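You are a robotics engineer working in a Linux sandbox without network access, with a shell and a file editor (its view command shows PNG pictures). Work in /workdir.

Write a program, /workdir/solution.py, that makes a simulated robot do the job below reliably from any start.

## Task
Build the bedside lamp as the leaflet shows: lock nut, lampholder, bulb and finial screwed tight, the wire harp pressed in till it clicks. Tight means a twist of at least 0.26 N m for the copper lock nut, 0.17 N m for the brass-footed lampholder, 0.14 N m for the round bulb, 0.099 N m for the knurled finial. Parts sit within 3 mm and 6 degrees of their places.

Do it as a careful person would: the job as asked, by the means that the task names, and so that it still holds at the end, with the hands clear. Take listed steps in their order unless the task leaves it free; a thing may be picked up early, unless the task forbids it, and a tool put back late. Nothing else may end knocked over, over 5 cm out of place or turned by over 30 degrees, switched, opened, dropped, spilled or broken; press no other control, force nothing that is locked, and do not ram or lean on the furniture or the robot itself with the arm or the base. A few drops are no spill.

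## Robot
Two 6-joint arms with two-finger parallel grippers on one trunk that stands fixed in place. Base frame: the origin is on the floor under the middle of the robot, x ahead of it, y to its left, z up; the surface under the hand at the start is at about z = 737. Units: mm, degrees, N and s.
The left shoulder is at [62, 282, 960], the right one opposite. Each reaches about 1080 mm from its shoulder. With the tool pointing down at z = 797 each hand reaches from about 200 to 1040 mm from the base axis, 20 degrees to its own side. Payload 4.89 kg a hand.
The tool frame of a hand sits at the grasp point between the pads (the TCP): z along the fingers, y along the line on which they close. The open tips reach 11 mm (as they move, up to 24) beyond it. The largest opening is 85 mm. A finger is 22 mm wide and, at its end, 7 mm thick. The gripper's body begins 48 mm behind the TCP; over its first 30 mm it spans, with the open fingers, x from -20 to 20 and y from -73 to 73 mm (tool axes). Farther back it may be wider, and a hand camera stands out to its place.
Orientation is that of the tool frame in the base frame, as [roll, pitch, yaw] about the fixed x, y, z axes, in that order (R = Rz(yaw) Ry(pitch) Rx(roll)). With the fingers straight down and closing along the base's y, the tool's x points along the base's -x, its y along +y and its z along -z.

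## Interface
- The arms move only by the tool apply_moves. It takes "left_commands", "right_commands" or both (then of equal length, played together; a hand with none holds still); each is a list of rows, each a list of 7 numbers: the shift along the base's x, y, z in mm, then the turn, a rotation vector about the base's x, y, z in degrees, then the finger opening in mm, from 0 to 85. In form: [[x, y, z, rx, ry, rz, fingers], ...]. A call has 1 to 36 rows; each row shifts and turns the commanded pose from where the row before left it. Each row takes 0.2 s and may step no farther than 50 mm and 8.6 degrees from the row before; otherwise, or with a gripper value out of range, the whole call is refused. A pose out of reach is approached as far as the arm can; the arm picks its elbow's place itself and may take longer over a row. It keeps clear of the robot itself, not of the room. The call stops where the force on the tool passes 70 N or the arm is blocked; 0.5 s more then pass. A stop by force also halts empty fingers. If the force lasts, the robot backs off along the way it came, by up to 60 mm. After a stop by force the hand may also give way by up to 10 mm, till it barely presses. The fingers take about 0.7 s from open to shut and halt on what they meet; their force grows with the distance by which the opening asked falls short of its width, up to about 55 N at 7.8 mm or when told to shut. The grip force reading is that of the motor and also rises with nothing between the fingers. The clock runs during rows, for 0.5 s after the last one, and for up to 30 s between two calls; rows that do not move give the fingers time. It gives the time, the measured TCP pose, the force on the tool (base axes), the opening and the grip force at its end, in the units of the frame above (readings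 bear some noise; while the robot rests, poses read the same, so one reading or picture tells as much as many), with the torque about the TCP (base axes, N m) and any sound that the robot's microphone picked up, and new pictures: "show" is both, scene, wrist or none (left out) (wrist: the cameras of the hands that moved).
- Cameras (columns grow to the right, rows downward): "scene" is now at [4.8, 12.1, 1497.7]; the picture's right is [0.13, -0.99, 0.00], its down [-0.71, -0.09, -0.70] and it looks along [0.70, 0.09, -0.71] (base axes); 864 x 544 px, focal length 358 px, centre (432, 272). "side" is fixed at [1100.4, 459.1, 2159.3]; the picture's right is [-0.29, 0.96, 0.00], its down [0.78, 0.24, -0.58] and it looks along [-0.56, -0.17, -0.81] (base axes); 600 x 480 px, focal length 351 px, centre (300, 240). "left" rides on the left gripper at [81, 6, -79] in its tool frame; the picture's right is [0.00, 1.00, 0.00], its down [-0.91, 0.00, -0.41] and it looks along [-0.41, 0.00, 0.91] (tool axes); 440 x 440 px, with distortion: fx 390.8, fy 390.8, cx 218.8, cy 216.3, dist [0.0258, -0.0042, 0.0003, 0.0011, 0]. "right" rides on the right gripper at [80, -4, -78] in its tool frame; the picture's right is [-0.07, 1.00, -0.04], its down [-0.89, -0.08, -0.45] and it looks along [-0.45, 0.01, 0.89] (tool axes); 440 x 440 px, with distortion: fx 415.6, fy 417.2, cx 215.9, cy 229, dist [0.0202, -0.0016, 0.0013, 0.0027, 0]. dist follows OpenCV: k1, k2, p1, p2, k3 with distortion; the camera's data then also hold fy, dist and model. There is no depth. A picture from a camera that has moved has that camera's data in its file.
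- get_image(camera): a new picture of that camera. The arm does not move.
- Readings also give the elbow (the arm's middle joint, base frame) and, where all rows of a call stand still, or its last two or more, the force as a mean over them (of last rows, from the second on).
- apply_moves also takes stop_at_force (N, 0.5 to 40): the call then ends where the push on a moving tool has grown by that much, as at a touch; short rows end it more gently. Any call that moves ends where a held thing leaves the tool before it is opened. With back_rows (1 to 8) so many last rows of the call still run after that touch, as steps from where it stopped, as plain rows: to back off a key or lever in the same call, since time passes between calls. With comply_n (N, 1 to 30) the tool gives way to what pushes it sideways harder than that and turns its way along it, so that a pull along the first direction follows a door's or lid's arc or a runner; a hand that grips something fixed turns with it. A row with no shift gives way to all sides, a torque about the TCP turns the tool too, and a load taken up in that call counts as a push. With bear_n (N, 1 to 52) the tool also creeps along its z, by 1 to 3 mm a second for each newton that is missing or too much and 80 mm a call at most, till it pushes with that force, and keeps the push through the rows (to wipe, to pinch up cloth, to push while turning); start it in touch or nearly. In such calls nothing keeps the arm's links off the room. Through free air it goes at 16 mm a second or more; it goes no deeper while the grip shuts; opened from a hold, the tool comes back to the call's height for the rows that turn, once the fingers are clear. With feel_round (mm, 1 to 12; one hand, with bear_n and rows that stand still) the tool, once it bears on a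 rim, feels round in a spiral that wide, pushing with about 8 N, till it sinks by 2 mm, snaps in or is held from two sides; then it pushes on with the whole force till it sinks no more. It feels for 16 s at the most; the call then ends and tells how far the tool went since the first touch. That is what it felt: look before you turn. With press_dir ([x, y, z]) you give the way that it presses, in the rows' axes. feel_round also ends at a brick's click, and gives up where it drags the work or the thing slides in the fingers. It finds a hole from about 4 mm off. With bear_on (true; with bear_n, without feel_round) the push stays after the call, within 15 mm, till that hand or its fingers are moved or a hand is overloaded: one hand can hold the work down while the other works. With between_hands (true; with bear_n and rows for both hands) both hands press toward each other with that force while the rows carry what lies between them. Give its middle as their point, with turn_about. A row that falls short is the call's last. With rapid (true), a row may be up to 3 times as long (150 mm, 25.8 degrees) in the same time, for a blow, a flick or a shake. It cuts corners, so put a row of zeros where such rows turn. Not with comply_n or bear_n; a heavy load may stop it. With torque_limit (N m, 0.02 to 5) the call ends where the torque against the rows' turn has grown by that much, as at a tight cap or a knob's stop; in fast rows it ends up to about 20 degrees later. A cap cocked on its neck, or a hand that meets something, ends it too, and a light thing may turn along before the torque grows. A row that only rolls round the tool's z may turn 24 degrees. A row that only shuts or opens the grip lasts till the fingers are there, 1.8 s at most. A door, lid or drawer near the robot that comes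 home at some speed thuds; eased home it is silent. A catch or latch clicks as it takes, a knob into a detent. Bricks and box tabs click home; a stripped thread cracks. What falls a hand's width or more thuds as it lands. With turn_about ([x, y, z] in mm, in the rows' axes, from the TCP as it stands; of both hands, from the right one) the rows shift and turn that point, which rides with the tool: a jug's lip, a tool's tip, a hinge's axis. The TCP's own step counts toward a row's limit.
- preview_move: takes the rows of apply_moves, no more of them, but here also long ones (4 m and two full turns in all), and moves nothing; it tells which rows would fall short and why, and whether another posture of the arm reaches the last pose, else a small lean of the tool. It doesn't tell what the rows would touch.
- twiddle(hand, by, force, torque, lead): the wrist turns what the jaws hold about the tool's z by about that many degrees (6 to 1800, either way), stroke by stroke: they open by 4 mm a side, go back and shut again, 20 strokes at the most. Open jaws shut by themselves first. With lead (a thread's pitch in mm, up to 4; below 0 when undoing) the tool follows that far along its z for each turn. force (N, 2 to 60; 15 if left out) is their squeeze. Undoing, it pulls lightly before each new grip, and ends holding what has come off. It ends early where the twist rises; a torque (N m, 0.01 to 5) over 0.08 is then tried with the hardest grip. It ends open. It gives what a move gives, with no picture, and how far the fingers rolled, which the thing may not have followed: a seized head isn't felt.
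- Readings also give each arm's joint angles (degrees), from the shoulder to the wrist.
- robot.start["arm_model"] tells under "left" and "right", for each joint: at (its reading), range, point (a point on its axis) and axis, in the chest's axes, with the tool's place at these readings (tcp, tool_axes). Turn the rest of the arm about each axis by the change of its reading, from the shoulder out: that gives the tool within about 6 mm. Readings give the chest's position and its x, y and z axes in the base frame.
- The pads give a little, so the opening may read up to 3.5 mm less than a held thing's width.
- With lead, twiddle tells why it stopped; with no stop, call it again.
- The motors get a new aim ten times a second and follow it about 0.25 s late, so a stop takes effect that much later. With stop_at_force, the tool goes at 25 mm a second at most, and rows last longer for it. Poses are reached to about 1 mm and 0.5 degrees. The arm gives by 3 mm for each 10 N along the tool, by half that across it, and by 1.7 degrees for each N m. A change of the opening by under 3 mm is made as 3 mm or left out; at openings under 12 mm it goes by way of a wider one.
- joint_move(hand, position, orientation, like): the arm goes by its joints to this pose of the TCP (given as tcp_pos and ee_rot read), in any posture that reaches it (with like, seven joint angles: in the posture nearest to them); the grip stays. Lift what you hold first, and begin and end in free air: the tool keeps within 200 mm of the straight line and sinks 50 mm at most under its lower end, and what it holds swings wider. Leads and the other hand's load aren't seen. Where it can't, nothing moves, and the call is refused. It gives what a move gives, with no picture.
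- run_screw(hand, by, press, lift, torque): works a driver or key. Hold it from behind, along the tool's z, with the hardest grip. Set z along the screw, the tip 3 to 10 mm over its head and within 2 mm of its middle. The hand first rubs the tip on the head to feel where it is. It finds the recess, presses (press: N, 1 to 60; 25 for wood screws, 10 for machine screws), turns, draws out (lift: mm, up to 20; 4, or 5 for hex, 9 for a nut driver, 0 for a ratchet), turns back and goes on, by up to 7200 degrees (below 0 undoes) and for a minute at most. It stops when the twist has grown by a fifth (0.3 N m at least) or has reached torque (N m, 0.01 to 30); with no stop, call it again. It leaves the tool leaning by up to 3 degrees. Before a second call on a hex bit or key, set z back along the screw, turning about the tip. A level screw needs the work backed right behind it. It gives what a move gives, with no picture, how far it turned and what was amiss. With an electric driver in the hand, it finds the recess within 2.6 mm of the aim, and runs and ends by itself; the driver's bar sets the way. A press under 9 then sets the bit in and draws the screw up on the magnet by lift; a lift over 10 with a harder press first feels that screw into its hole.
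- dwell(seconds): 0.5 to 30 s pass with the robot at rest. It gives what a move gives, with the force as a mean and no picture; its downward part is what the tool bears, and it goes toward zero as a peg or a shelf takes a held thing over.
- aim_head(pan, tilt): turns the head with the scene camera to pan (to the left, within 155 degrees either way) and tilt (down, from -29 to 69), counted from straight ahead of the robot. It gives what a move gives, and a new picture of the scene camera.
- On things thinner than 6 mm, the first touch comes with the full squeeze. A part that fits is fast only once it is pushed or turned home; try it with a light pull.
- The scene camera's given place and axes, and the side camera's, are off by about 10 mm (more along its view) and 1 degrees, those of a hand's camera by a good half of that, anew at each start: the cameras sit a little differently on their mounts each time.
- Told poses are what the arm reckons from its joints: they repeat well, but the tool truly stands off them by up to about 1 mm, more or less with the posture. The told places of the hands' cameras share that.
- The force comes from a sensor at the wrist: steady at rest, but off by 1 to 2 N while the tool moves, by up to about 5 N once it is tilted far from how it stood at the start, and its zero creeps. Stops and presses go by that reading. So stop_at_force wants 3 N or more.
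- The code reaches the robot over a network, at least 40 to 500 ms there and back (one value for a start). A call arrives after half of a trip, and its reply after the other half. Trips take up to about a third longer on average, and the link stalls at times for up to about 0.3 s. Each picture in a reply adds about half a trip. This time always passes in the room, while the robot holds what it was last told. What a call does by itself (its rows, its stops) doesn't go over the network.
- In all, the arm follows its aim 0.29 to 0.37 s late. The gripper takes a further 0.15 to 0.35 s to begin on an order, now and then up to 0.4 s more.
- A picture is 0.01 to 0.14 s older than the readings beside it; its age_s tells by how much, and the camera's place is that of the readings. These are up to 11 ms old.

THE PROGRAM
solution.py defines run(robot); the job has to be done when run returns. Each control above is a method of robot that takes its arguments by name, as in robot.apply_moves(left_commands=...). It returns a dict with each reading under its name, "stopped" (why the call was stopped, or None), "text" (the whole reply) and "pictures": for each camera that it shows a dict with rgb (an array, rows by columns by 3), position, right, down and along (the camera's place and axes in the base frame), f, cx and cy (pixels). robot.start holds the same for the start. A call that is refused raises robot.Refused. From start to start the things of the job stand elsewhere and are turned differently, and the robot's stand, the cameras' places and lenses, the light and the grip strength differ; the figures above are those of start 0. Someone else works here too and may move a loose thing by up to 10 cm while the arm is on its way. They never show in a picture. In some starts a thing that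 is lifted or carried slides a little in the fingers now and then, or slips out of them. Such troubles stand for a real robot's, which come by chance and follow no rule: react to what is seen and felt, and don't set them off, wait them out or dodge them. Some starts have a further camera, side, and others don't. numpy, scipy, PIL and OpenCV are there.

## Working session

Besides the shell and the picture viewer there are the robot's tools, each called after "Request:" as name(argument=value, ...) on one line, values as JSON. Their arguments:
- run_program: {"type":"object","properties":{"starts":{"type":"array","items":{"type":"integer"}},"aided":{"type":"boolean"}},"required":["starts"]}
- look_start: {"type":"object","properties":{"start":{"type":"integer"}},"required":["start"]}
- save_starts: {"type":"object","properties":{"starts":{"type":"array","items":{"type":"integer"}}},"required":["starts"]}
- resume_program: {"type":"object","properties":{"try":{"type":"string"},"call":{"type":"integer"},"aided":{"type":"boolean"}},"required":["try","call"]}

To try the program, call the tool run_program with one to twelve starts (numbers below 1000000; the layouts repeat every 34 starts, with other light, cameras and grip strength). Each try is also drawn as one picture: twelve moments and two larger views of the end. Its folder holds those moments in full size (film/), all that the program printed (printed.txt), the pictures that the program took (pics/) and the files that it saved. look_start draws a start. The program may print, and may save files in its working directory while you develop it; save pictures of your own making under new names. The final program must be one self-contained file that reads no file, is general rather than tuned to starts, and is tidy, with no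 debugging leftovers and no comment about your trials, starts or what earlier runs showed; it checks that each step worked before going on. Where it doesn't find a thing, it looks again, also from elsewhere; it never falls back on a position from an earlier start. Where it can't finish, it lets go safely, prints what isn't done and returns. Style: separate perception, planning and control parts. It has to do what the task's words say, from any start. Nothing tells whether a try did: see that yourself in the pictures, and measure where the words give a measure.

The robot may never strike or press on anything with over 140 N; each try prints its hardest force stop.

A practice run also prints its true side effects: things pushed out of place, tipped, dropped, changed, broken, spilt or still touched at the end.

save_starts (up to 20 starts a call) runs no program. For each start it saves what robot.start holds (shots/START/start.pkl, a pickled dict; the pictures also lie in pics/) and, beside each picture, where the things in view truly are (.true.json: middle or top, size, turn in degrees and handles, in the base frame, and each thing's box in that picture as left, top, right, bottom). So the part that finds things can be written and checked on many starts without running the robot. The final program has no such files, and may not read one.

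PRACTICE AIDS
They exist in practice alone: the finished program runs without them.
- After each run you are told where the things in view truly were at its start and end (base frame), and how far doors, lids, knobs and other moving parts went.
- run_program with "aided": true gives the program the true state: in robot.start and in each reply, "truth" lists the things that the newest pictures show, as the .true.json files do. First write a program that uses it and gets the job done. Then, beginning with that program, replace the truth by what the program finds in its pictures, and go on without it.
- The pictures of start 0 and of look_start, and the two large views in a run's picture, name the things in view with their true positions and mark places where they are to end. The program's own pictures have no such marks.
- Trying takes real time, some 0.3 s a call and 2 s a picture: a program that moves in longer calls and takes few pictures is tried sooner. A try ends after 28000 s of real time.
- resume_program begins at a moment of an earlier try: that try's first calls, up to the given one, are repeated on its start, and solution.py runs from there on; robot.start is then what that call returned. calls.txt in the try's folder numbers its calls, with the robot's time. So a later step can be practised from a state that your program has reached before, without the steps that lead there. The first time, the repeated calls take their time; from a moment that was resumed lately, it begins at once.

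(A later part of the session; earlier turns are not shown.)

View /workdir/dev/v.png

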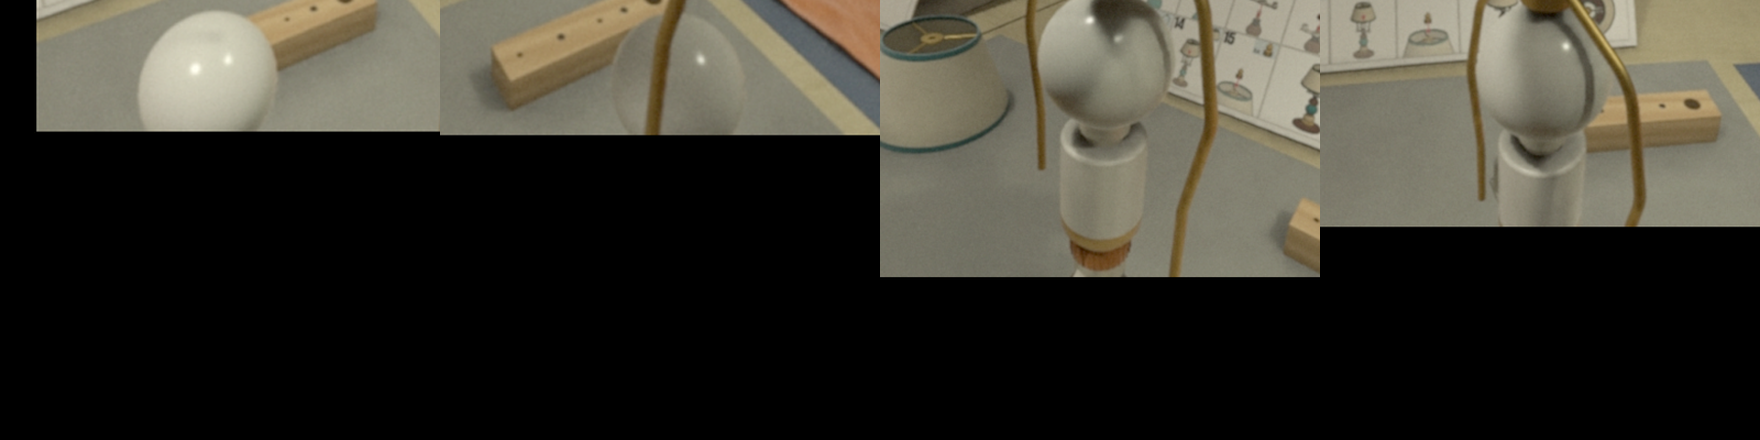

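```bash
cd /workdir && cat src/30_planning.py
```

```text
# ======================================================================================
# Planning
# ======================================================================================

FINGER_ROOM = 11  # by how much the fingers open beyond a part's width
HOVER = 45  # how far above a grasp the hand stops to look
WORKING_REACH = 765  # from a shoulder, within which a hand can point straight down over the whole lamp
ROLL_LIMIT = 165  # how far the wrist is rolled either way


def parking(hand):
    return Pose(shoulder(hand) + [420, 40 * SIDES[hand], 130], tool_axes(0))


def nearer_hand(point):
    return min(SIDES, key=lambda hand: length(point - shoulder(hand)))


def other_hand(hand):
    return next(name for name in SIDES if name != hand)


def reach_of(spots):
    """Distances of spots from the nearer and from the farther shoulder."""
    return np.sort([length(spots[..., :2] - shoulder(hand)[:2]) for hand in SIDES], axis=0)


def gap_between(spheres, others):
    return (cdist(spheres[:, :3], others[:, :3]) - spheres[:, 3:] - others[:, 3]).min()


class Terrain:
    """A height map of the table. A hand that is clear of it can also come and go straight up."""

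    CELL, ORIGIN, SIZE = 2.0, np.array([350.0, -650.0]), np.array([500, 750])
    MARGINS = (2, 4, 8, 14, 22, LINK_RADIUS + 6)  # the grades of clearance, and the one for the arm's links
    ROOMY = 3  # the grade wanted on the way

    def __init__(self, scene, *without):
        self.table, self.waiting_arm = scene.table, scene.waiting_arm
        heights = np.full(self.SIZE, -1e3, 'f') if scene.surroundings is None else scene.surroundings.copy()
        for thing in scene.things(*without):
            np.maximum.at(heights, self.cells(thing.points), thing.points[:, 2].astype('f'))
        maps = []
        for inner, margin in zip((0, *self.MARGINS), self.MARGINS):
            size = 2 * round((margin - inner) / self.CELL) + 1
            heights = cv2.dilate(heights, cv2.getStructuringElement(cv2.MORPH_ELLIPSE, (size, size)))
            maps.append(heights + margin - 1.5)
        self.maps = np.dstack(maps)

    @classmethod
    def around(cls, bench):
        """The heights that are kept free for the neighbours' things."""
        spots = np.indices(cls.SIZE).transpose(1, 2, 0) * cls.CELL + cls.ORIGIN
        heights = neighbours_height(*((spots - bench.p[:2]) @ bench.R[:2, :2]).transpose(2, 0, 1))
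        return np.where(heights > 0, heights + bench.p[2], -1e3).astype('f')

    def cells(self, points):
        return tuple(np.clip(((points[:, :2] - self.ORIGIN) / self.CELL).astype(int), 0, self.SIZE - 1).T)

    @cached_property
    def _distances(self):
        return cv2.distanceTransform((self.maps[..., 0] < 0).astype(np.uint8), cv2.DIST_L2, 5) * self.CELL

    def room(self, spots):
        """The distance from each spot to the nearest thing."""
        return self._distances[self.cells(spots)]

    def grade(self, points):
        """How many of the margins all these points keep."""
        return (self.maps[self.cells(points)] < points[:, 2:]).all(0).sum()

    def clearance(self, stance, opening):
        """The grade of an arm's clearance; 0 if it touches."""
        fingers, body = stance.tool(finger_points(round(opening))), stance.tool(HAND_POINTS)
        lowest = min(fingers[:, 2].min(), body[:, 2].min() - 2.5, stance.links[:, 2].min() - self.MARGINS[-1])
        if lowest < self.table or self.grade(stance.links) < len(self.MARGINS):
            return 0
        return max(min(self.grade(fingers), self.grade(body) - 1), 0)

    def crowding(self, stance, outline):
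        """How often the arm's links and these points of its hand come within the narrow margins."""
        points = stance.tool(outline)
        crowded = self.maps[self.cells(points)][:, :self.ROOMY] > points[:, 2:]
        return crowded.sum() + (points[:, 2] < self.table + 5).sum() + len(self.MARGINS) - self.grade(stance.links)

    def cost(self, hand, tool, opening, rise=HOVER + 10):
        """How awkward it is to work at this pose and to come to it from above; infinite if it can't be done."""
        stance = posture(hand, tool)
        above = stance and posture(hand, tool.shifted(Z * rise))
        grade = above and self.clearance(stance, opening)
        if not grade or (self.waiting_arm and gap_between(above.spheres, self.waiting_arm.spheres) < 50):
            return np.inf
        joints = np.array([stance.joints, above.joints])
        spare = np.minimum(joints - JOINT_RANGE[:, 0], JOINT_RANGE[:, 1] - joints).min(0)
        return (40, 18, 7, 2, 0)[grade - 1] + np.maximum(14 - spare, 0).sum() + 0.02 * abs(stance.joints[5])


def way_points(hand, start, goal, table):
    """Poses by which a way from the start to the goal may lead."""
    poses = [parking(hand).shifted([90, -SIDES[hand] * inward, rise]) for inward, rise in ((50, 0), (220, 70))]
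    for pose, other in ((start, goal), (goal, start)):
        poses += [pose.shifted(Z * rise) for rise in (20, 45, 80, 120, 160, 200, 250, 320, 390)
                  if pose.p[2] + rise < table + 500]
        inward = unit((shoulder(hand) * [1, 0.3, 1] - pose.p) * [1, 1, 0])
        poses += [Pose(np.r_[(pose.p + inward * back)[:2], table + height], axes)
                  for back, height in ((-60, 260), (25, 150), (70, 220), (70, 350), (140, 280), (200, 400))
                  for axes in (pose.R, tool_axes(tool_yaw(pose)))]
        poses.append(Pose(np.r_[(pose.p + other.p)[:2] / 2, max(pose.p[2], other.p[2])], pose.R))
    return [pose for pose in poses if posture(hand, pose)]


def plan_route(terrain, hand, start, goal, opening, load, other_arm, roomy=True):
    """The legs of a short way between two poses that keeps clear of everything, or None.

    The load is given in the tool's frame, the other arm as spheres. Where it can, the way also keeps
    above parts that may have been moved unseen.
    """
    cargo = load.points[::max(1, len(load.points) // 500)] if load else np.zeros((1, 3))
    outline = np.vstack([cargo, finger_points(round(opening)), HAND_POINTS])

    def clear(stance):
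        carried = stance.tool(cargo)
        grade = min(terrain.clearance(stance, opening), terrain.grade(carried) - 1)
        return grade >= terrain.ROOMY and carried[:, 2].min() > terrain.table + 70

    def squeezes_through(leg, stances):
        """Whether the leg is cramped only while it draws away from the start or nears the goal."""
        crowding = np.array([terrain.crowding(stance, outline) for stance in stances])
        widest = crowding.argmin()
        leaving, arriving = np.diff(crowding[:widest + 1]), np.diff(crowding[widest:])
        return (crowding[widest] == 0 and (leaving <= 0).all() and (arriving >= 0).all()
                and (crowding[-1] == 0 or Leg(leg.end, goal).plumb))

    def passable(leg):
        stances = []
        for share in np.linspace(0, 1, int(leg.steps(14, 6) * (1 if roomy else 2)) + 2):
            stance = posture(hand, leg.at(share), slack=3)
            if not stance or (stances and abs(stance.joints - stances[-1].joints).max() > 60):
                return False
            if gap_between(stance.spheres, other_arm) < (0 if leg.plumb else 15):
                return False
            if roomy and not leg.plumb and not clear(stance):
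                return False
            stances.append(stance)
        return roomy or leg.plumb or squeezes_through(leg, stances)

    def connect(a, b):
        direct = Leg(a, b)
        other_way_round = [] if direct.plumb else [Leg(a, b, direct.spin - np.copysign(360, direct.spin))]
        return next(filter(passable, [direct, *other_way_round]), None)

    def effort(i, j):
        return Leg(nodes[i], nodes[j]).steps(1, 0.2) + 0.2 * length(nodes[i].p - nodes[j].p)

    nodes = [start, goal, *way_points(hand, start, goal, terrain.table)]
    ways = {0: []}
    remaining = [effort(i, 1) for i in range(len(nodes))]
    queue = [(effort(0, j) + remaining[j], 0, j) for j in range(1, len(nodes))]
    heapq.heapify(queue)
    while queue and 1 not in ways:
        total, i, j = heapq.heappop(queue)
        leg = j not in ways and connect(nodes[i], nodes[j])
        if leg:
            ways[j] = ways[i] + [leg]
            for k in set(range(len(nodes))) - set(ways):
                heapq.heappush(queue, (total - remaining[j] + 60 + effort(j, k) + remaining[k], j, k))
    if roomy and 1 not in ways:
        return plan_route(terrain, hand, start, goal, opening, load, other_arm, roomy=False)
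    return ways.get(1)


@dataclass
class Grasp:
    """A way to take a part: where the tool closes, and how the part then lies in the tool's frame."""
    hand: str
    thing: Thing
    hold: Hold
    tool: Pose
    held: Thing
    skew: float = 0  # by how much the closing fingers turn the part
    cost: float = 0

    @property
    def width(self):
        return self.hold.width * self.thing.scale

    @property
    def opening(self):
        skew, off_middle = np.radians(self.skew), abs(self.held.place(self.hold.ends.mean(0))[0])
        askew = self.width / np.cos(skew) + 2 * (PAD_HALF + off_middle) * np.tan(skew)
        return min(askew + FINGER_ROOM, 3 * self.thing.reach + FINGER_ROOM, WIDE_OPEN)

    @property
    def lean(self):
        """The angle between the hand and the part's axis."""
        return angle_between(self.held.pose.axis, -Z)

    @property
    def nudges(self):
        """Whether it is only good for turning the part to a better heading."""
        return self.skew > 8

    def tool_for(self, pose):
        """The tool pose that brings the part to this pose."""
        return pose @ self.held.pose.inverse


@dataclass
class Move:
    """A grasp, and where to set the part down if it can't go straight on the lamp."""
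    grasp: Grasp
    goal: Pose = None


PAD_ACROSS, PAD_DEPTHS = np.arange(-10, 10.1, 1), np.arange(1, 20, 0.5)
PAD_SPOTS = np.array([(x, 0, -depth) for x in PAD_ACROSS for depth in PAD_DEPTHS])


def place_pads(thing, hold, axes, table):
    """The tool pose that lays most of the hold well inside the pads, and how firm that is (0 to 1).

    The pads stay off the table and off the rest of the part, and above its underside so that it can be set down.
    """
    centre, half = thing.place(hold.ends.mean(0)), hold.width * thing.scale / 2
    contact = PAD_SPOTS[:, None] + (thing.place(np.linspace(*hold.ends, 9)) - centre) @ axes
    firmness = np.sqrt(np.clip(np.minimum(PAD_HALF - abs(contact[..., 0]), -contact[..., 2]) / 6, 0, 1)).mean(1)
    outside = half + FINGER_ROOM / 2 + PAD_THICK
    corners = np.array([(x, y, 0) for x in (-PAD_HALF, PAD_HALF) for y in (-outside, outside)])
    corners = centre + (corners - PAD_SPOTS[:, None]) @ axes.T
    underside = -2.5 if thing.kind.perches and thing.lying else 1.3
    allowed = (corners[..., 2].min(1) > table + 1.3) & (((corners - thing.pose.p) @ thing.pose.axis).min(1) > underside)
    x, y, z = ((thing.points[length(thing.points - centre) < outside + 25] - centre) @ axes).T
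    swept = (abs(y) > half + 2) & (abs(y) < outside + 7)
    under_pad = abs(x[swept] + PAD_ACROSS[:, None]) < PAD_HALF + 1.5
    allowed &= (PAD_DEPTHS < np.where(under_pad, z[swept], 99).min(1, initial=99)[:, None] - 1.3).ravel()
    best = np.argmax((firmness - 0.003 * length(PAD_SPOTS)) * allowed)
    return Pose(centre - axes @ (PAD_SPOTS[best] + Z * fingertip(2 * half)), axes), firmness[best] * allowed[best]


def make_grasp(hand, thing, hold, axes, table, most_skew=90):
    """The grasp with the hand in these axes, or None if the pads get no good hold."""
    start, end = thing.place(hold.ends)
    squared = end - start - axes[:, 1] * (axes[:, 1] @ (end - start))
    skew = angle_between(end - start, squared) if length(squared) > 1 else 90
    sphere = thing.kind.rolls and thing.lying
    if skew > (60 if sphere else most_skew):
        return None
    settled = thing if sphere else thing.at(thing.pose.turned(swing(end - start, squared), (start + end) / 2))
    tool, firmness = place_pads(settled, hold, axes, table)
    held = thing.at(tool.inverse @ settled.pose)
    behind_fingers = held.place(Z * hold.ends[0, 2])[0] < -15
    cost = hold.cost + 60 * (1 - firmness) + 50 * abs(axes[2, 1]) + 0.4 * skew + 30 * behind_fingers
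    return Grasp(hand, thing, hold, tool, held, 0 if sphere else skew, cost) if firmness > 0.3 else None


def regrasp(grasp, thing, table):
    """The same grasp on the part as it has been seen since, or None."""
    if thing.pose.axis @ grasp.thing.pose.axis < 0:
        thing = thing.flipped()
    column = 2 if thing.lying else 0
    spin = bearing(thing.pose.R[:, column]) - bearing(grasp.thing.pose.R[:, column])
    return make_grasp(grasp.hand, thing, grasp.hold, turn(Z * spin) @ grasp.tool.R, table)


def lies_over(upper, lower):
    """Whether lifting the lower thing would lift or push the upper one."""
    if length(upper.middle - lower.middle) > upper.reach + lower.reach or upper.middle[2] < lower.middle[2]:
        return False
    a, b = upper.points[::len(upper.points) // 600 + 1], lower.points[::len(lower.points) // 2000 + 1]
    return ((cdist(a[:, :2], b[:, :2]) < 1.5) & (a[:, 2:] > b[:, 2] + 3)).any(1).mean() > 0.04


def plan_grasps(scene, thing, hands=tuple(SIDES), cramped=False):
    """The best grasp for each hand and each way the part can lie in it, the best first.

    Only for a part that is hemmed in are hands tried that close askew.
    """
    if any(lies_over(other, thing) for other in scene.loose if other is not thing):
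        return []
    terrain, best = Terrain(scene, thing), {}
    askew = cramped and thing.lying
    yaws = bearing(thing.pose.R[:, 2 if thing.lying else 0]) + np.arange(0, 360, 7.5 if cramped else 15)
    for yaw, tilt, side in itertools.product(yaws, range(-60, 56, 5), (0, -10, 10, -20, 20) if askew else (0,)):
        axes = turn(heading(yaw) * side) @ tool_axes(yaw, tilt)
        reaching = [hand for hand in hands if posture(hand, Pose(thing.handle - 20 * axes[:, 2], axes), slack=15)]
        for hold in thing.kind.holds if reaching else ():
            grasp = make_grasp(None, thing, hold, axes, scene.table, 46 if askew and not side else 8)
            for hand in reaching if grasp else ():
                lie = np.round(grasp.held.pose.R[:, 0 if thing.kind.period else 2:] * 12)
                key = (hand, hold, grasp.nudges, *lie.ravel())
                cost = grasp.cost + terrain.cost(hand, grasp.tool, grasp.opening)
                cost += 60 * sum(Leg(tool, grasp.tool).steps(15, 25) < 1 for tool in scene.fumbled)
                if cost < (best[key].cost if key in best else np.inf):
                    best[key] = replace(grasp, hand=hand, cost=cost)
    grasps = sorted(best.values(), key=lambda grasp: grasp.cost)
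    if not grasps and not cramped:
        return plan_grasps(scene, thing, hands, cramped=True)
    return [grasp for grasp in grasps if not grasp.nudges] or grasps[:1]


def saddle_heading(scene):
    """The heading of the saddle at which the hand that brings the harp can lean in the harp's plane."""
    return bearing(scene.lamp.pose.p - shoulder(nearer_hand(scene.block.middle)) * [1, 0.7, 1])


def plan_seating(scene, terrain, step, grasp):
    """The best heading of the part on the lamp, with its cost."""
    kind = step.kind
    rise = (scene.lamp.shape.height - step.landing) * scene.scale + 25
    options = []
    for yaw in {'harp': (0, 180), 'shade': range(30, 360, 60)}.get(kind.name, range(0, 360, 15)):
        pose = scene.on_lamp(kind, step.landing, yaw).pose
        tool = grasp.tool_for(pose)
        cost = terrain.cost(grasp.hand, tool.shifted(Z * 2), grasp.width + FINGER_ROOM, rise)
        if kind.name == 'saddle':
            cost += 0.4 * abs(wrap(bearing(pose.R[:, 0]) - saddle_heading(scene), 180))
        if kind.perches and cost < np.inf:
            cost += 5 * max(wound(grasp.hand, tool) - 40, 0)
        options.append((cost, yaw))
    return min(options)


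def wound(hand, tool):
    """How far the wrist is rolled in the sense that tightens."""
    return -SIDES[hand] * posture(hand, tool, slack=180).joints[5]


def plan_mounting(scene, step, grasps):
    """The best of the grasps with which the part can go straight on the lamp, or None."""
    terrain = Terrain(scene, grasps[0].thing)
    least, best = np.inf, None
    for grasp in grasps:
        if grasp.cost < least and grasp.lean < step.kind.most_lean:
            cost = grasp.cost + plan_seating(scene, terrain, step, grasp)[0] + 0.1 * grasp.lean
            least, best = min((least, best), (cost, Move(grasp)), key=first)
    return best


def table_spots(scene, inset):
    """A grid of spots that lie so far inside the mat."""
    lines = [np.arange(low + inset, high - inset, 10.0) for low, high in MAT.T]
    return scene.bench(list(itertools.product(*lines, [0])))


def free_spots(scene, terrain, hand, radius, count=8):
    """Roomy spots off the lamp's way that this hand and the one nearer to the lamp can reach; the best first."""
    spots = table_spots(scene, 45)
    lane = np.linspace(scene.lamp.pose.p, scene.lamp.pose.p if scene.site is None else scene.site, 16)
    room = np.minimum(terrain.room(spots), cdist(spots, lane).min(1) - FOOT_RADIUS) - radius
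    builder = nearer_hand(lane[-1])
    to_builder = length((spots - shoulder(builder))[:, :2])
    merit = (np.minimum(room, 70) - 0.6 * np.maximum(to_builder - 840, 0)
             - 0.15 * np.maximum(reach_of(spots)[1] - 880, 0) - 0.8 * np.maximum(190 - length(spots - lane[-1]), 0))

    def trouble(name, spot):
        return min(75, *(terrain.cost(name, Pose(spot + Z * 26, tool_axes(yaw)), 35) for yaw in range(0, 360, 60)))

    chosen = []
    for i in sorted(np.flatnonzero(room > 12), key=lambda k: -merit[k]):
        if all(length(spots[i] - other) > 40 for _, other in chosen):
            chosen.append((trouble(builder, spots[i]) + 2 * trouble(hand, spots[i]) - merit[i], spots[i]))
    return [spot for _, spot in sorted(chosen, key=first)[:count]]


def plan_set_down(terrain, spots, grasp, axes):
    """Poses in which the part can be set down tilted as in these axes, with their costs, the best first."""
    options = []
    for yaw in range(0, 360, 20):
        pose = grasp.held.at(Pose(R=turn(Z * yaw) @ axes)).resting(np.zeros(3)).pose
        for rank, spot in enumerate(spots):
            cost = terrain.cost(grasp.hand, grasp.tool_for(pose.shifted(spot + Z * 2)), grasp.width + FINGER_ROOM)
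            options.append((cost + 2 * rank + 0.01 * abs(wrap(yaw)), pose.shifted(spot)))
    return sorted((option for option in options if option[0] < np.inf), key=first)


def plan_turning(scene, grasps):
    """A move that leaves the part nearer to upright, or None.

    A lying part is stood up, leaning so little that it rocks upright; an inverted one is laid on its side.
    """
    thing = grasps[0].thing
    terrain = Terrain(scene, thing)
    spots = {hand: free_spots(scene, terrain, hand, thing.reach, 5) for hand in SIDES}
    least, best = np.inf, None
    for tilt, grasp in itertools.product((0, 8, 16, 24) if thing.tilt < 135 else (85,), grasps):
        up = grasp.held.pose.axis
        own = grasp.cost + (tilt if thing.tilt < 135 else 0)
        if own < least and abs(up[1]) < 0.2 and tilt < grasp.lean < tilt + 76:
            axes = swing(turn(unit(np.cross(up, -Z)) * tilt) @ up, Z) @ grasp.held.pose.R
            for cost, goal in plan_set_down(terrain, spots[grasp.hand], grasp, axes)[:1]:
                least, best = min((least, best), (own + cost, Move(grasp, goal)), key=first)
    return best


def plan_shifting(scene, grasps, suits=lambda scene, part: True):
    """A move that takes the part, lying as it does, to a free spot and a heading that suit, or None."""
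    if grasps and grasps[0].nudges:
        return Move(grasps[0])
    for hand in dict.fromkeys(grasp.hand for grasp in grasps):
        for grasp in [grasp for grasp in grasps if grasp.hand == hand][:2]:
            thing, tried = grasp.thing, []
            terrain = Terrain(scene, thing)
            spots = free_spots(scene, terrain, hand, length(thing.footprint[:, 0] - thing.middle[:2]).max())
            for _, goal in plan_set_down(terrain, spots, grasp, thing.pose.R):
                if len(tried) < 8 and all(length(goal.p - other.p) > 90 or (
                        thing.lying and angle_between(goal.axis, other.axis) > 50) for other in tried):
                    tried.append(goal)
                    after, part = copy.copy(scene), thing.at(goal)
                    after.swap(thing, part)
                    if suits(after, part):
                        return Move(grasp, goal)
    return None


def plan_part(scene, step, thing):
    """The next move that brings a part nearer to its place on the lamp, or None."""
    def progress(state, grasps):
        if not grasps or grasps[0].nudges:
            return None
        return plan_mounting(state, step, grasps) or (plan_turning(state, grasps) if thing.tilt > 40 else None)

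    grasps = plan_grasps(scene, thing)
    return progress(scene, grasps) or plan_shifting(
        scene, grasps, lambda state, part: progress(state, plan_grasps(state, part)))


def plan_harp_aside(scene, harp, thing):
    """How one hand can hold the harp out of the way while the other fetches a part from beside it.

    Gives the harp's move and the part's, or None.
    """
    without = copy.copy(scene)
    without.swap(harp, None)
    terrain = Terrain(without)
    for hand in sorted(SIDES, key=lambda name: length(thing.middle - shoulder(name))):
        helper = other_hand(hand)
        without.waiting_arm = None
        if not plan_grasps(without, thing, [hand]):
            continue
        spots = sorted(free_spots(without, terrain, helper, 10, 20), key=lambda spot: -SIDES[helper] * spot[1])
        for grasp in plan_grasps(scene, harp, [helper])[:2]:
            for _, goal in plan_set_down(terrain, [spot + Z * 6 for spot in spots[:6]], grasp, harp.pose.R)[:12:3]:
                without.waiting_arm = posture(helper, grasp.tool_for(goal), slack=5)
                waiting = copy.copy(without)
                waiting.swap(None, harp.at(goal))
                move = plan_shifting(waiting, plan_grasps(waiting, thing, [hand]))
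                if move:
                    return Move(grasp, goal), move
    return None


def neighbours(scene, thing):
    """The parts that may be in the way of a hand that takes this one, the nearest first."""
    gaps = [(length(other.middle - thing.middle) - other.reach, other) for other in scene.loose if other is not thing]
    return [other for gap, other in sorted(gaps, key=first) if gap < 110]


def shut_in(scene, step):
    """The parts by the lamp that no hand could take once this step's part is on it."""
    near = [thing for thing in scene.loose if thing.kind.name not in (step.kind.name, 'harp')
            and length(level(thing.middle - scene.lamp.pose.p)) < 190]
    if not near or step.seat < 160:
        return []
    after = copy.copy(scene)
    axes = scene.lamp.pose.R if scene.lamp.kind.period else turn(Z * saddle_heading(scene))
    after.lamp, after.loose = scene.lamp_with(step.kind, step.seat, axes), []
    return [thing for thing in near if sum(not grasp.nudges for grasp in plan_grasps(after, thing)) < 3]


def plan_site(scene):
    """A spot for the lamp within a hand's working reach, and the parts that are in the way; or None, []."""
    lamp, radius = scene.lamp, FOOT_RADIUS * scene.scale
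    parts = [thing for thing in scene.loose if thing.kind.name != 'harp']
    fixtures = Terrain(scene, lamp, *parts)
    spots = table_spots(scene, radius + 5) if scene.site is None else scene.site[None]
    options = [(np.inf, None, [])]
    for spot, near, far in zip(spots, *reach_of(spots)):
        lane = np.linspace(lamp.pose.p, spot, 24)
        room = fixtures.room(lane) - radius
        if near < WORKING_REACH - 8 and far < 960 and room[-1] > 25 and room.min() > min(6, room[0] - 2):
            gaps = {part: cdist(lane[:, :2], part.footprint[:, 0]).min(1) - radius for part in parts}
            in_way = [part for part, gap in gaps.items() if gap.min() < min(8, gap[0] - 1)
                      or gap[-1] < (65 if part.lying or part.kind.perches or part.kind.name == 'saddle' else 28)]
            cost = 0.4 * max(far - 850, 0) + 0.1 * length(spot - lamp.pose.p) + 0.5 * max(60 - room[-1], 0)
            options.append((cost + sum(25 + part.reach for part in in_way), spot, in_way))
    return min(options, key=first)[1:]


def plan_sliding(scene, site):
    """The grasp on the lamp's rod with which it can be taken straight to the site, or None."""
    terrain, way = Terrain(scene, scene.lamp), (site - scene.lamp.pose.p) * [1, 1, 0]
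    options = [(grasp.cost + 0.2 * grasp.lean + max(terrain.cost(grasp.hand, grasp.tool.shifted(way * share), grasp.opening)
                                                    for share in (0.25, 0.5, 0.75, 1)), grasp)
               for grasp in plan_grasps(scene, scene.lamp)]
    return min([(np.inf, None), *options], key=first)[1]


def plan_screwing(scene, part):
    """The grasp from straight above with which a part on the lamp is turned, with the wrist rolled to its middle."""
    hand = nearer_hand(part.middle)
    axes = tool_axes(wound(hand, Pose(part.handle + Z * 15, tool_axes(0))))
    return make_grasp(hand, part, part.kind.holds[0], axes, scene.table)


def plan_sightings(scene, grasp, part):
    """Two poses, to either side, from which the hand that holds the part over the lamp sees the lamp's top."""
    top = scene.lamp.place(Z * scene.lamp.shape.height)
    over = grasp.tool_for(Pose(top + Z * 25, part.pose.R))
    ahead, aside = heading(tool_yaw(over)), heading(tool_yaw(over) + 90)
    poses = []
    for side in (-1, 1):
        options = [(angle_between(pose.inverse(top) - HAND_CAMERA, HAND_GAZE) - 0.6 * across + 0.1 * abs(along), pose)
                   for across, along in itertools.product((42, 25, 0), (-25, 0, 25, 50))
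                   for pose in [over.shifted(aside * side * across + ahead * along)] if posture(grasp.hand, pose)]
        poses.append(min(options, key=first, default=(0, over))[1])
    return poses


def plan_looks(scene, target, distance, tilts, count):
    """Viewpoints of one hand on a target that lie well apart, as (hand, poses)."""
    terrain, hand = Terrain(scene), nearer_hand(target)
    chosen = []
    for more, tilt, yaw in itertools.product((0, 30, 70, 140), tilts, (0, -35, 35, -70, 70)):
        axes = tool_axes(bearing(target - shoulder(hand)) + yaw, tilt)
        pose = Pose(target - axes @ (HAND_CAMERA + (distance + more) * HAND_GAZE), axes)
        stance = pose.p[2] > scene.table + 110 and posture(hand, pose)
        apart = all(length(pose(HAND_CAMERA) - other(HAND_CAMERA)) > 70 for other in chosen)
        if stance and apart and len(chosen) < count and terrain.clearance(stance, WIDE_OPEN) > terrain.ROOMY:
            chosen.append(pose)
    return hand, chosen


def survey_poses(hand, height):
    """Two rows of poses that look down on the hand's half of the table, then three that look across it."""
    side = SIDES[hand]
    rows = [(680, 50, -20, -9), (690, 195, 10, -10), (690, 345, -10, -10),
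            (825, 345, -15, 0), (810, 195, 10, 0), (770, 65, -15, 3),
            (790, 290, -45, 25), (715, 40, 0, 30), (740, -30, 32, 18)]
    poses = []
    for x, y, yaw, tilt in rows:
        pose = Pose((x + 15 * side * (y < 100), 85 + side * y, height), tool_axes(side * yaw, tilt))
        poses += [nearer for back in range(0, 120, 15) for nearer in [pose.shifted(-X * back)] if posture(hand, nearer)][:1]
    return poses


def search_spots(scene):
    """Spots all over the kit's part of the bench."""
    lines = [np.linspace(low + 70, high - 100, count) for (low, high), count in zip(OWN_BENCH.T, (3, 5))]
    return scene.bench([(x, y, 0) for y in lines[1] for x in lines[0]])
```

```bash
cd /workdir && sed -n 1,345p src/20_perception.py; sed -n '/^class Scene/,/^def sight_resting/p' src/20_perception.py
```

```text
# ======================================================================================
# Perception
# ======================================================================================

LIKELY, SURE = 0.14, 0.42  # scores from which a find counts at all, and from which it needs no second look
CONFIRMED = 0.26  # the score wanted of a close look
BACKED, WELL_BACKED = 0.18, 0.3  # the backing wanted of a thing that is known to be near, and of one that may be missing
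COMPASS = np.array([heading(yaw)[:2] for yaw in range(0, 180, 15)])
APPARENT_SCALE = 0.995  # blurred edges make a part look this much smaller than it is


class Camera:
    """What has been learnt about one hand camera: its mounting error and its colour cast."""

    def __init__(self):
        self.mount = Pose()
        self.grey = np.log([90.0, 90.0, 90.0])


class View:
    """One picture of a hand camera, with the maps that models are compared with."""

    DARK = 8.0  # grey levels added before ratios are taken, so that noise in the dark counts little

    def __init__(self, picture, camera, tool, opening, load=None):
        self.camera, self.tool = camera, tool
        self.rgb = np.ascontiguousarray(picture['rgb'])
        self.size = np.array(self.rgb.shape[1::-1])
        self.told = Pose(picture['position'], Rotation.from_matrix(
            np.c_[picture['right'], picture['down'], picture['along']]).as_matrix())
        self.focal = np.array([picture['f'], picture.get('fy', picture['f'])])
        self.centre = np.array([picture['cx'], picture['cy']])
        self.distortion = np.array(picture.get('dist', np.zeros(5)), float)
        self.slopes = self._slopes()
        self.clear = self._beside_fingers(opening)
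        self.covers = [Cover(load, self)] if load else []

    @property
    def pose(self):
        return self.told @ self.camera.mount

    @property
    def colour(self):
        return np.log(cv2.GaussianBlur(self.rgb.astype('f'), (0, 0), 1.0) + self.DARK)

    def from_tool(self):
        """The same view in the frame of its hand, for a look at what that carries."""
        view = copy.copy(self)
        view.told, view.tool, view.covers = self.tool.inverse @ self.told, Pose(), []
        return view

    def _slopes(self):
        """Slopes along both picture axes of brightness and two hues, in units of a faint edge."""
        smooth = cv2.GaussianBlur(self.rgb.astype('f'), (0, 0), 0.7)
        bands = smooth @ np.array([[0.33, 0.7, -0.4], [0.34, -0.7, -0.4], [0.33, 0.0, 0.8]], 'f')
        slopes = [cv2.Sobel(bands, -1, *order, scale=1 / 8) for order in ((1, 0), (0, 1))]
        noise = np.percentile(abs(slopes[0][::3, ::3]), 35, axis=(0, 1)).astype('f') / 0.45
        level = cv2.GaussianBlur(bands[..., 0], (0, 0), 3)[..., None]
        faint = np.hypot(3.5 * noise, 0.018 * (level + self.DARK))
        return [slope / faint for slope in slopes]

    @cached_property
    def tones(self):
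        """A map of the hues beside the mat's, with the brightness counted from that of the surroundings."""
        tones = hues(self.colour - self.camera.grey).astype('f')
        coarse = np.where(self.clear > 0, tones[..., 2], np.median(tones[self.clear > 0, 2]))[4::8, 4::8]
        light = cv2.resize(median_filter(coarse, 17), tuple(self.size))
        tones[..., 2] -= 0.8 * np.clip(light, -1.3, 0.2)
        return tones

    @cached_property
    def glitter(self):
        """A map of where the picture is both busy and colourless, as bare threads are, from 0 to 1."""
        energy = cv2.GaussianBlur(sum((slope ** 2).sum(2) for slope in self.slopes), (0, 0), 1.0)
        tint = length(self.tones[..., :2])
        return (energy / (energy + 6) * np.exp(-(tint / 0.22) ** 4)).astype('f')

    def _beside_fingers(self, opening):
        clear = np.ones(self.rgb.shape[:2], np.uint8)
        for corners in finger_boxes(opening):
            pixels, _ = self.project(self.tool(list(itertools.product(*zip(*corners)))))
            cv2.fillConvexPoly(clear, cv2.convexHull(pixels.astype(np.int32)), 0)
        return clear

    def project(self, points):
        """Pixels and depths of points."""
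        pose = self.pose
        local = (points - pose.p) @ pose.R
        x, y = (local[:, :2] / np.maximum(local[:, 2:], 5)).T
        k1, k2, p1, p2, k3 = self.distortion
        r2 = np.minimum(x * x + y * y, 1.2)
        gain = 1 + r2 * (k1 + r2 * (k2 + r2 * k3)) + 2 * np.clip(p1 * y + p2 * x, -0.01, 0.01)
        return np.c_[x * gain + p2 * r2, y * gain + p1 * r2] * self.focal + self.centre, local[:, 2]

    def rays(self, pixels):
        """Directions of pixels in the camera's own axes."""
        matrix = np.array([[self.focal[0], 0, self.centre[0]], [0, self.focal[1], self.centre[1]], [0, 0, 1]])
        flat = cv2.undistortPoints(np.asarray(pixels, float).reshape(-1, 1, 2), matrix, self.distortion)[:, 0]
        return np.c_[flat, np.ones(len(flat))]

    def on_level(self, pixels, height):
        """Where the pixels' rays come down to a height."""
        pose = self.pose
        rays = self.rays(pixels) @ pose.R.T
        return pose.p + rays * ((height - pose.p[2]) / np.minimum(rays[:, 2:], -0.05))

    def shows(self, pixels):
        inside = ((pixels > 2) & (pixels < self.size - 3)).all(1)
        u, v = (pixels * inside[:, None]).astype(int).T
        return inside & (self.clear[v, u] > 0)

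    def frames(self, thing):
        """Whether some of the thing may lie within the picture."""
        pixels, depth = self.project(thing.middle[None])
        margin = 0.7 * thing.reach * self.focal / max(depth[0], 20)
        return depth[0] > 20 and (abs(pixels[0] - self.size / 2) < self.size / 2 + margin).all()


def sample(image, pixels):
    grid = pixels.astype('f').reshape(len(pixels), -1, 2)
    values = cv2.remap(image, grid, None, cv2.INTER_LINEAR, borderMode=cv2.BORDER_REPLICATE)
    return values.reshape(*pixels.shape[:-1], -1)


class Cover:
    """A coarse depth picture of one thing, which tells what the thing hides in a view."""

    def __init__(self, thing, view):
        pixels, depth = view.project(thing.points)
        self.cell = max(1.0, 1.2 * GRAIN * view.focal[0] / max(np.percentile(depth, 10), 40))
        self.limits = np.clip([pixels.min(0), pixels.max(0)], 0, view.size) + np.array([[-2], [2]]) * self.cell
        size = self._cells(self.limits[1:])
        nearest = np.full((size[0][0] + 1, size[1][0] + 1), 1e6, 'f')
        np.minimum.at(nearest, self._cells(pixels[depth > 5]), depth[depth > 5].astype('f'))
        self.nearest = nearest
        self.inner = cv2.dilate(nearest, np.ones((3, 3)))

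    def _cells(self, pixels):
        return tuple(((np.clip(pixels, *self.limits) - self.limits[0]) / self.cell).astype(int).T)

    def hides(self, pixels, depth, own=False):
        return depth > (self.inner if own else self.nearest)[self._cells(pixels)] + (1.5 if own else 5)


def in_sight(thing, view, points, covers):
    """Pixels of points of the thing, and which of them nothing hides."""
    pixels, depth = view.project(points)
    seen = view.shows(pixels) & (depth > 20) & ~Cover(thing, view).hides(pixels, depth, own=True)
    for cover in covers:
        seen &= ~cover.hides(pixels, depth)
    return pixels, seen


def facing_edges(thing, view):
    """The edge samples of the thing's shape that are its contour, or creases turned to the camera."""
    edges = thing.shape.edges
    sight = thing.pose.inverse(view.pose.p) / thing.scale - edges[:, :3]
    one, other = (np.einsum('ij,ij->i', edges[:, k:k + 3], sight) > 0 for k in (6, 9))
    return edges[(one != other) | (one & (edges[:, 12] > 0))]


def facing_skin(thing, view):
    """Spots on the thing that are turned to the camera, their apparent sizes and their materials."""
    spots = thing.shape.spots
    points = thing.place(spots[:, :3])
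    facing = (unit(spots[:, 3:6]) @ thing.pose.R.T * unit(view.pose.p - points)).sum(1)
    return points[facing > 0.3], facing[facing > 0.3], spots[facing > 0.3, 6].astype(int)


class Outline:
    """The edges that a thing would show in a view."""

    def __init__(self, thing, view, covers=()):
        edges = facing_edges(thing, view)
        self.edges = edges[in_sight(thing, view, thing.place(edges[:, :3]), covers)[1]]
        self.view = view
        self.follow(thing)

    def follow(self, thing):
        self.points = thing.place(self.edges[:, :3])
        self.pixels, self.depth = self.view.project(self.points)
        along = self.view.project(thing.place(self.edges[:, :3] + self.edges[:, 3:6]))[0] - self.pixels
        self.weights = length(along)
        self.normals = unit(along)[:, ::-1] * [1, -1]

    def anchors(self, thing):
        """The points with which the samples move when the thing turns; a sphere's contour goes with its centre."""
        smooth = (self.edges[:, 12] == 0) & (length(self.points - thing.handle) < thing.kind.holds[0].width / 2 + 2)
        return np.where(smooth[:, None] & bool(thing.kind.rolls), thing.handle, self.points)

    def slopes(self, offsets):
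        """Squared slope of the picture across and along each edge, at offsets across it."""
        pixels = self.pixels[:, None] + self.normals[:, None] * offsets[:, None]
        su, sv = (sample(slope, pixels) for slope in self.view.slopes)
        nu, nv = self.normals.T[..., None, None]
        return ((su * nu + sv * nv) ** 2).sum(2), ((sv * nu - su * nv) ** 2).sum(2)

    def support(self):
        """For each edge sample, how clearly the picture shows an edge there (-1 to 1)."""
        across, along = self.slopes(np.zeros(1))
        return ((across - 2 * along) / (across + 2 * along + 1))[:, 0]

    def weakest_support(self):
        """The support in the direction in which it is least, so that one straight line in the picture earns none."""
        weights = self.weights * (COMPASS @ self.normals.T) ** 2 + 1e-9
        return (weights @ self.support() / weights.sum(1)).min()

    def gaps(self, reach):
        """Offsets in pixels to the most fitting edges of the picture, and how far to trust each."""
        offsets = np.arange(-reach - 1, reach + 1.1, 0.5)
        across, along = self.slopes(offsets)
        strength = np.sqrt(across)
        left, middle, right = strength[:, :-2], strength[:, 1:-1], strength[:, 2:]
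        clarity = np.maximum((across - 3 * along) / (across + 3 * along + 2), 0)[:, 1:-1]
        merit = clarity * ((middle >= left) & (middle > right)) * np.exp(-0.5 * (offsets[1:-1] / reach) ** 2)
        best = (np.arange(len(merit)), merit.argmax(1))
        bend = np.maximum(2 * middle[best] - left[best] - right[best], 1e-6)
        return offsets[1:-1][best[1]] + np.clip(0.25 * (right[best] - left[best]) / bend, -0.3, 0.3), merit[best]

    def pull(self):
        """Pixels that each sample moves across its edge for a millimetre along each base axis."""
        pose = self.view.pose
        slant = (self.normals * (self.pixels - self.view.centre)).sum(1)
        return np.c_[self.normals * self.view.focal, -slant] / self.depth[:, None] @ pose.R.T


def extent(outlines):
    return sum(outline.weights.sum() for outline in outlines)


@dataclass
class Freedom:
    """How far a fit may be expected to move a thing: mm along and degrees about three axes."""
    shift: tuple
    turn: tuple = (0, 0, 0)
    scale: float = 0.0
    axes: np.ndarray = field(default_factory=lambda: np.eye(3))
    pivot: np.ndarray = None


class Sight:
    """Views together with the known things that may hide something in them."""

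    def __init__(self, views, others=()):
        self.views, self.others, self._covers = list(views), list(others), {}

    def of(self, thing):
        """The views that may show the thing, each with the covers that may lie before it."""
        for view in self.views:
            if view.frames(thing):
                eye = view.pose.p
                ray = unit(thing.middle - eye)
                before = [other for other in self.others
                          if length(np.cross(other.middle - eye, ray)) < other.reach + thing.reach]
                for other in before:
                    if (view, other) not in self._covers:
                        self._covers[view, other] = Cover(other, view)
                yield view, view.covers + [self._covers[view, other] for other in before]

    def fit(self, thing, freedom, reaches=(4, 2.5, 1.5)):
        """The thing moved so that its outline lies on the edges of the pictures."""
        spread = np.r_[freedom.shift, np.radians(freedom.turn), freedom.scale]
        pivot = thing.middle if freedom.pivot is None else freedom.pivot
        moved = np.zeros(7)
        for reach in reaches:
            outlines = self.outlines(thing)
            for _ in range(2 if outlines else 0):
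                rows = []
                for outline in outlines:
                    outline.follow(thing)
                    gaps, trust = outline.gaps(reach)
                    pull, levers = outline.pull(), outline.anchors(thing) - pivot
                    rows.append(np.c_[pull @ freedom.axes, np.cross(levers, pull) @ freedom.axes,
                                      ((outline.points - thing.pose.p) * pull).sum(1), gaps, trust * outline.weights])
                rows = np.vstack(rows)
                step = robust_step(rows[:, :7] * spread, rows[:, 7], rows[:, 8] / 8, reach / 2.5, moved)
                moved += step
                step = step * spread
                shift = freedom.axes @ step[:3]
                pose = thing.pose.turned(turn(freedom.axes @ np.degrees(step[3:6])), pivot).shifted(shift)
                thing, pivot = Thing(thing.kind, pose, thing.scale * (1 + step[6])), pivot + shift
        return thing

    def evidence(self, thing):
        """For each view: how much of the thing is in sight, how well edges agree, how well colours agree."""
        rows = []
        for view, covers in self.of(thing):
            outline = Outline(thing, view, covers)
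            points, areas, paints = facing_skin(thing, view)
            pixels, seen = in_sight(thing, view, points, covers)
            if len(outline.points) > 5 and seen.sum() > 3:
                colours = agreement(sample(view.tones, pixels[seen]), paints[seen])
                rows.append(((areas[seen].sum() / areas.sum()) ** 2, outline.weakest_support(),
                             np.average(colours, weights=areas[seen])))
        return np.array(rows).reshape(-1, 3)

    def hue(self, thing):
        """How well the colours agree on as much of the thing as is in sight, up to 1."""
        shares, _, colours = self.evidence(thing).T
        return shares @ colours / (shares.sum() + 1e-9)

    def outlines(self, thing):
        outlines = [Outline(thing, view, covers) for view, covers in self.of(thing)]
        return [outline for outline in outlines if len(outline.points) > 5]

    def backing(self, thing, expected=0):
        """How well the pictures bear out the thing's outline, up to 1: what is in sight, or so many pixels at least."""
        outlines = self.outlines(thing)
        return sum(o.weights @ o.support() for o in outlines) / (max(extent(outlines), expected) + 30)

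    def glitter(self, thing):
        """How much the pictures glitter where the thing has bare steel, from -0.5 to 0.5."""
        steel = thing.shape.skin[thing.shape.skin[:, 6] == MATERIAL_NAMES.index('steel')]
        points, total, weight = thing.place(steel[:, :3]), 0, 60
        for view, covers in self.of(thing) if len(steel) else ():
            pixels, seen = in_sight(thing, view, points, covers)
            areas = seen * np.maximum((steel[:, 3:6] @ thing.pose.R.T * unit(view.pose.p - points)).sum(1), 0)
            total, weight = total + areas @ (sample(view.glitter, pixels)[:, 0] - 0.5), weight + areas.sum()
        return total / weight

    def track(self, thing, freedom, good=0.4, tries=10):
        """Like fit, but also from other starts within the freedom until a fit is good; with its backing.

        A fit gains nothing by turning faint edges out of sight.
        """
        expected = extent(self.outlines(thing))
        fitted = self.fit(thing, freedom)
        merit, best = self.backing(fitted, expected) + 0.02, fitted
        chance = np.random.default_rng(0).normal(size=(tries, 6)) * np.r_[freedom.shift, freedom.turn]
        for jump in [np.zeros(6), *chance]:
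            pivot = thing.middle if freedom.pivot is None else freedom.pivot
            start = thing.pose.turned(turn(freedom.axes @ jump[3:]), pivot).shifted(freedom.axes @ jump[:3])
            fitted = self.fit(thing.at(start), freedom, (12, 6, 3, 1.5))
            merit, best = max((merit, best), (self.backing(fitted, expected), fitted), key=first)
            if merit > good:
                break
        return self.backing(best), best

    def score(self, thing):
        """How sure it is that the thing is there, from 0 to about 0.9."""
        shares, edges, colours = self.evidence(thing).T
        return shares @ (np.maximum(edges, 0) * (0.25 + 0.75 * colours)) / (shares.sum() + 0.15) / thing.kind.contrast

class Scene:
    """What is known of the table: the loose parts, the lamp as far as it is built and the fixtures."""

    def __init__(self):
        self.table, self.scale = 737, 0.975  # first guesses, till they are measured
        self.leaflet = self.block = self.lamp = None
        self.loose = []
        self.mistaken = []  # finds that a close look did not bear out
        self.fumbled = []  # tool poses at which a grasp has failed
        self.surroundings = None  # height map of what stands beside the kit
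        self.site = None  # where the lamp is about to be moved
        self.waiting_arm = None  # posture of an arm that holds something aside

    def things(self, *without):
        return [thing for thing in (self.leaflet, self.block, self.lamp, *self.loose) if thing and thing not in without]

    @property
    def bench(self):
        """The frame of the work place."""
        return Pose(self.block.pose.p, turn(Z * wrap(bearing(self.block.pose.R[:, 1]), 180)))

    def may_hold_parts(self, point, margin=0):
        """Whether the point is on this kit's part of the bench and not behind its leaflet."""
        across, _, before = self.leaflet.pose.inverse(point) if self.leaflet else (0, 0, 0)
        if before < -margin - 15 and abs(across) < self.leaflet.reach / 2:
            return False
        if not self.block:
            return abs(across) < 470 + margin and 420 - margin < point[0] < 1150 + margin
        place = self.bench.inverse(point)[:2]
        return (place > OWN_BENCH[0] - margin).all() and (place < OWN_BENCH[1] + margin).all()

    def swap(self, old, new):
        self.loose = [thing for thing in self.loose if thing is not old] + ([new] if new else [])

    def refine(self, by_camera):
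        """Settles the cameras' mounts, the table's height and the kit's scale, and fits everything anew."""
        standing = [self.lamp] + [thing for thing in self.loose if not thing.lying and thing.kind.period != 180]
        table, scale = np.mean([adjust(camera, views, standing, self.things()) for camera, views in by_camera.items()], 0)
        views = [view for own in by_camera.values() for view in own]

        def anew(thing):
            start = Thing(thing.kind, thing.pose.shifted(Z * (table - self.table)), scale / APPARENT_SCALE)
            return Sight(views, self.things(thing)).fit(start, resting_freedom(thing))

        self.lamp, self.block, *self.loose = [anew(thing) for thing in (self.lamp, self.block, *self.loose)]
        self.table, self.scale = table, scale / APPARENT_SCALE

    def on_lamp(self, kind, height, yaw=0.0):
        """A part of this kind on the lamp's axis, at a nominal height."""
        place = np.r_[self.lamp.pose.p[:2], self.lamp.pose.p[2] + height * self.scale]
        return Thing(kind, Pose(place, self.lamp.pose.R @ turn(Z * yaw)), self.scale)

    def lamp_with(self, kind, height, axes):
        """The lamp with one more part. The first part that isn't round gives the lamp its heading."""
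        lamp = self.lamp
        pose = lamp.pose if lamp.kind.period else Pose(lamp.pose.p, turn(Z * bearing(axes[:, 0])))
        part = kind.shape.solid(Pose(Z * height, turn(Z * bearing(pose.R.T @ axes[:, 0]))))
        return Thing(replace(lamp.kind, shape=Shape(lamp.shape.solid(), part), period=lamp.kind.period or kind.period),
                     pose, lamp.scale)


def sight_resting(sight, thing):
```

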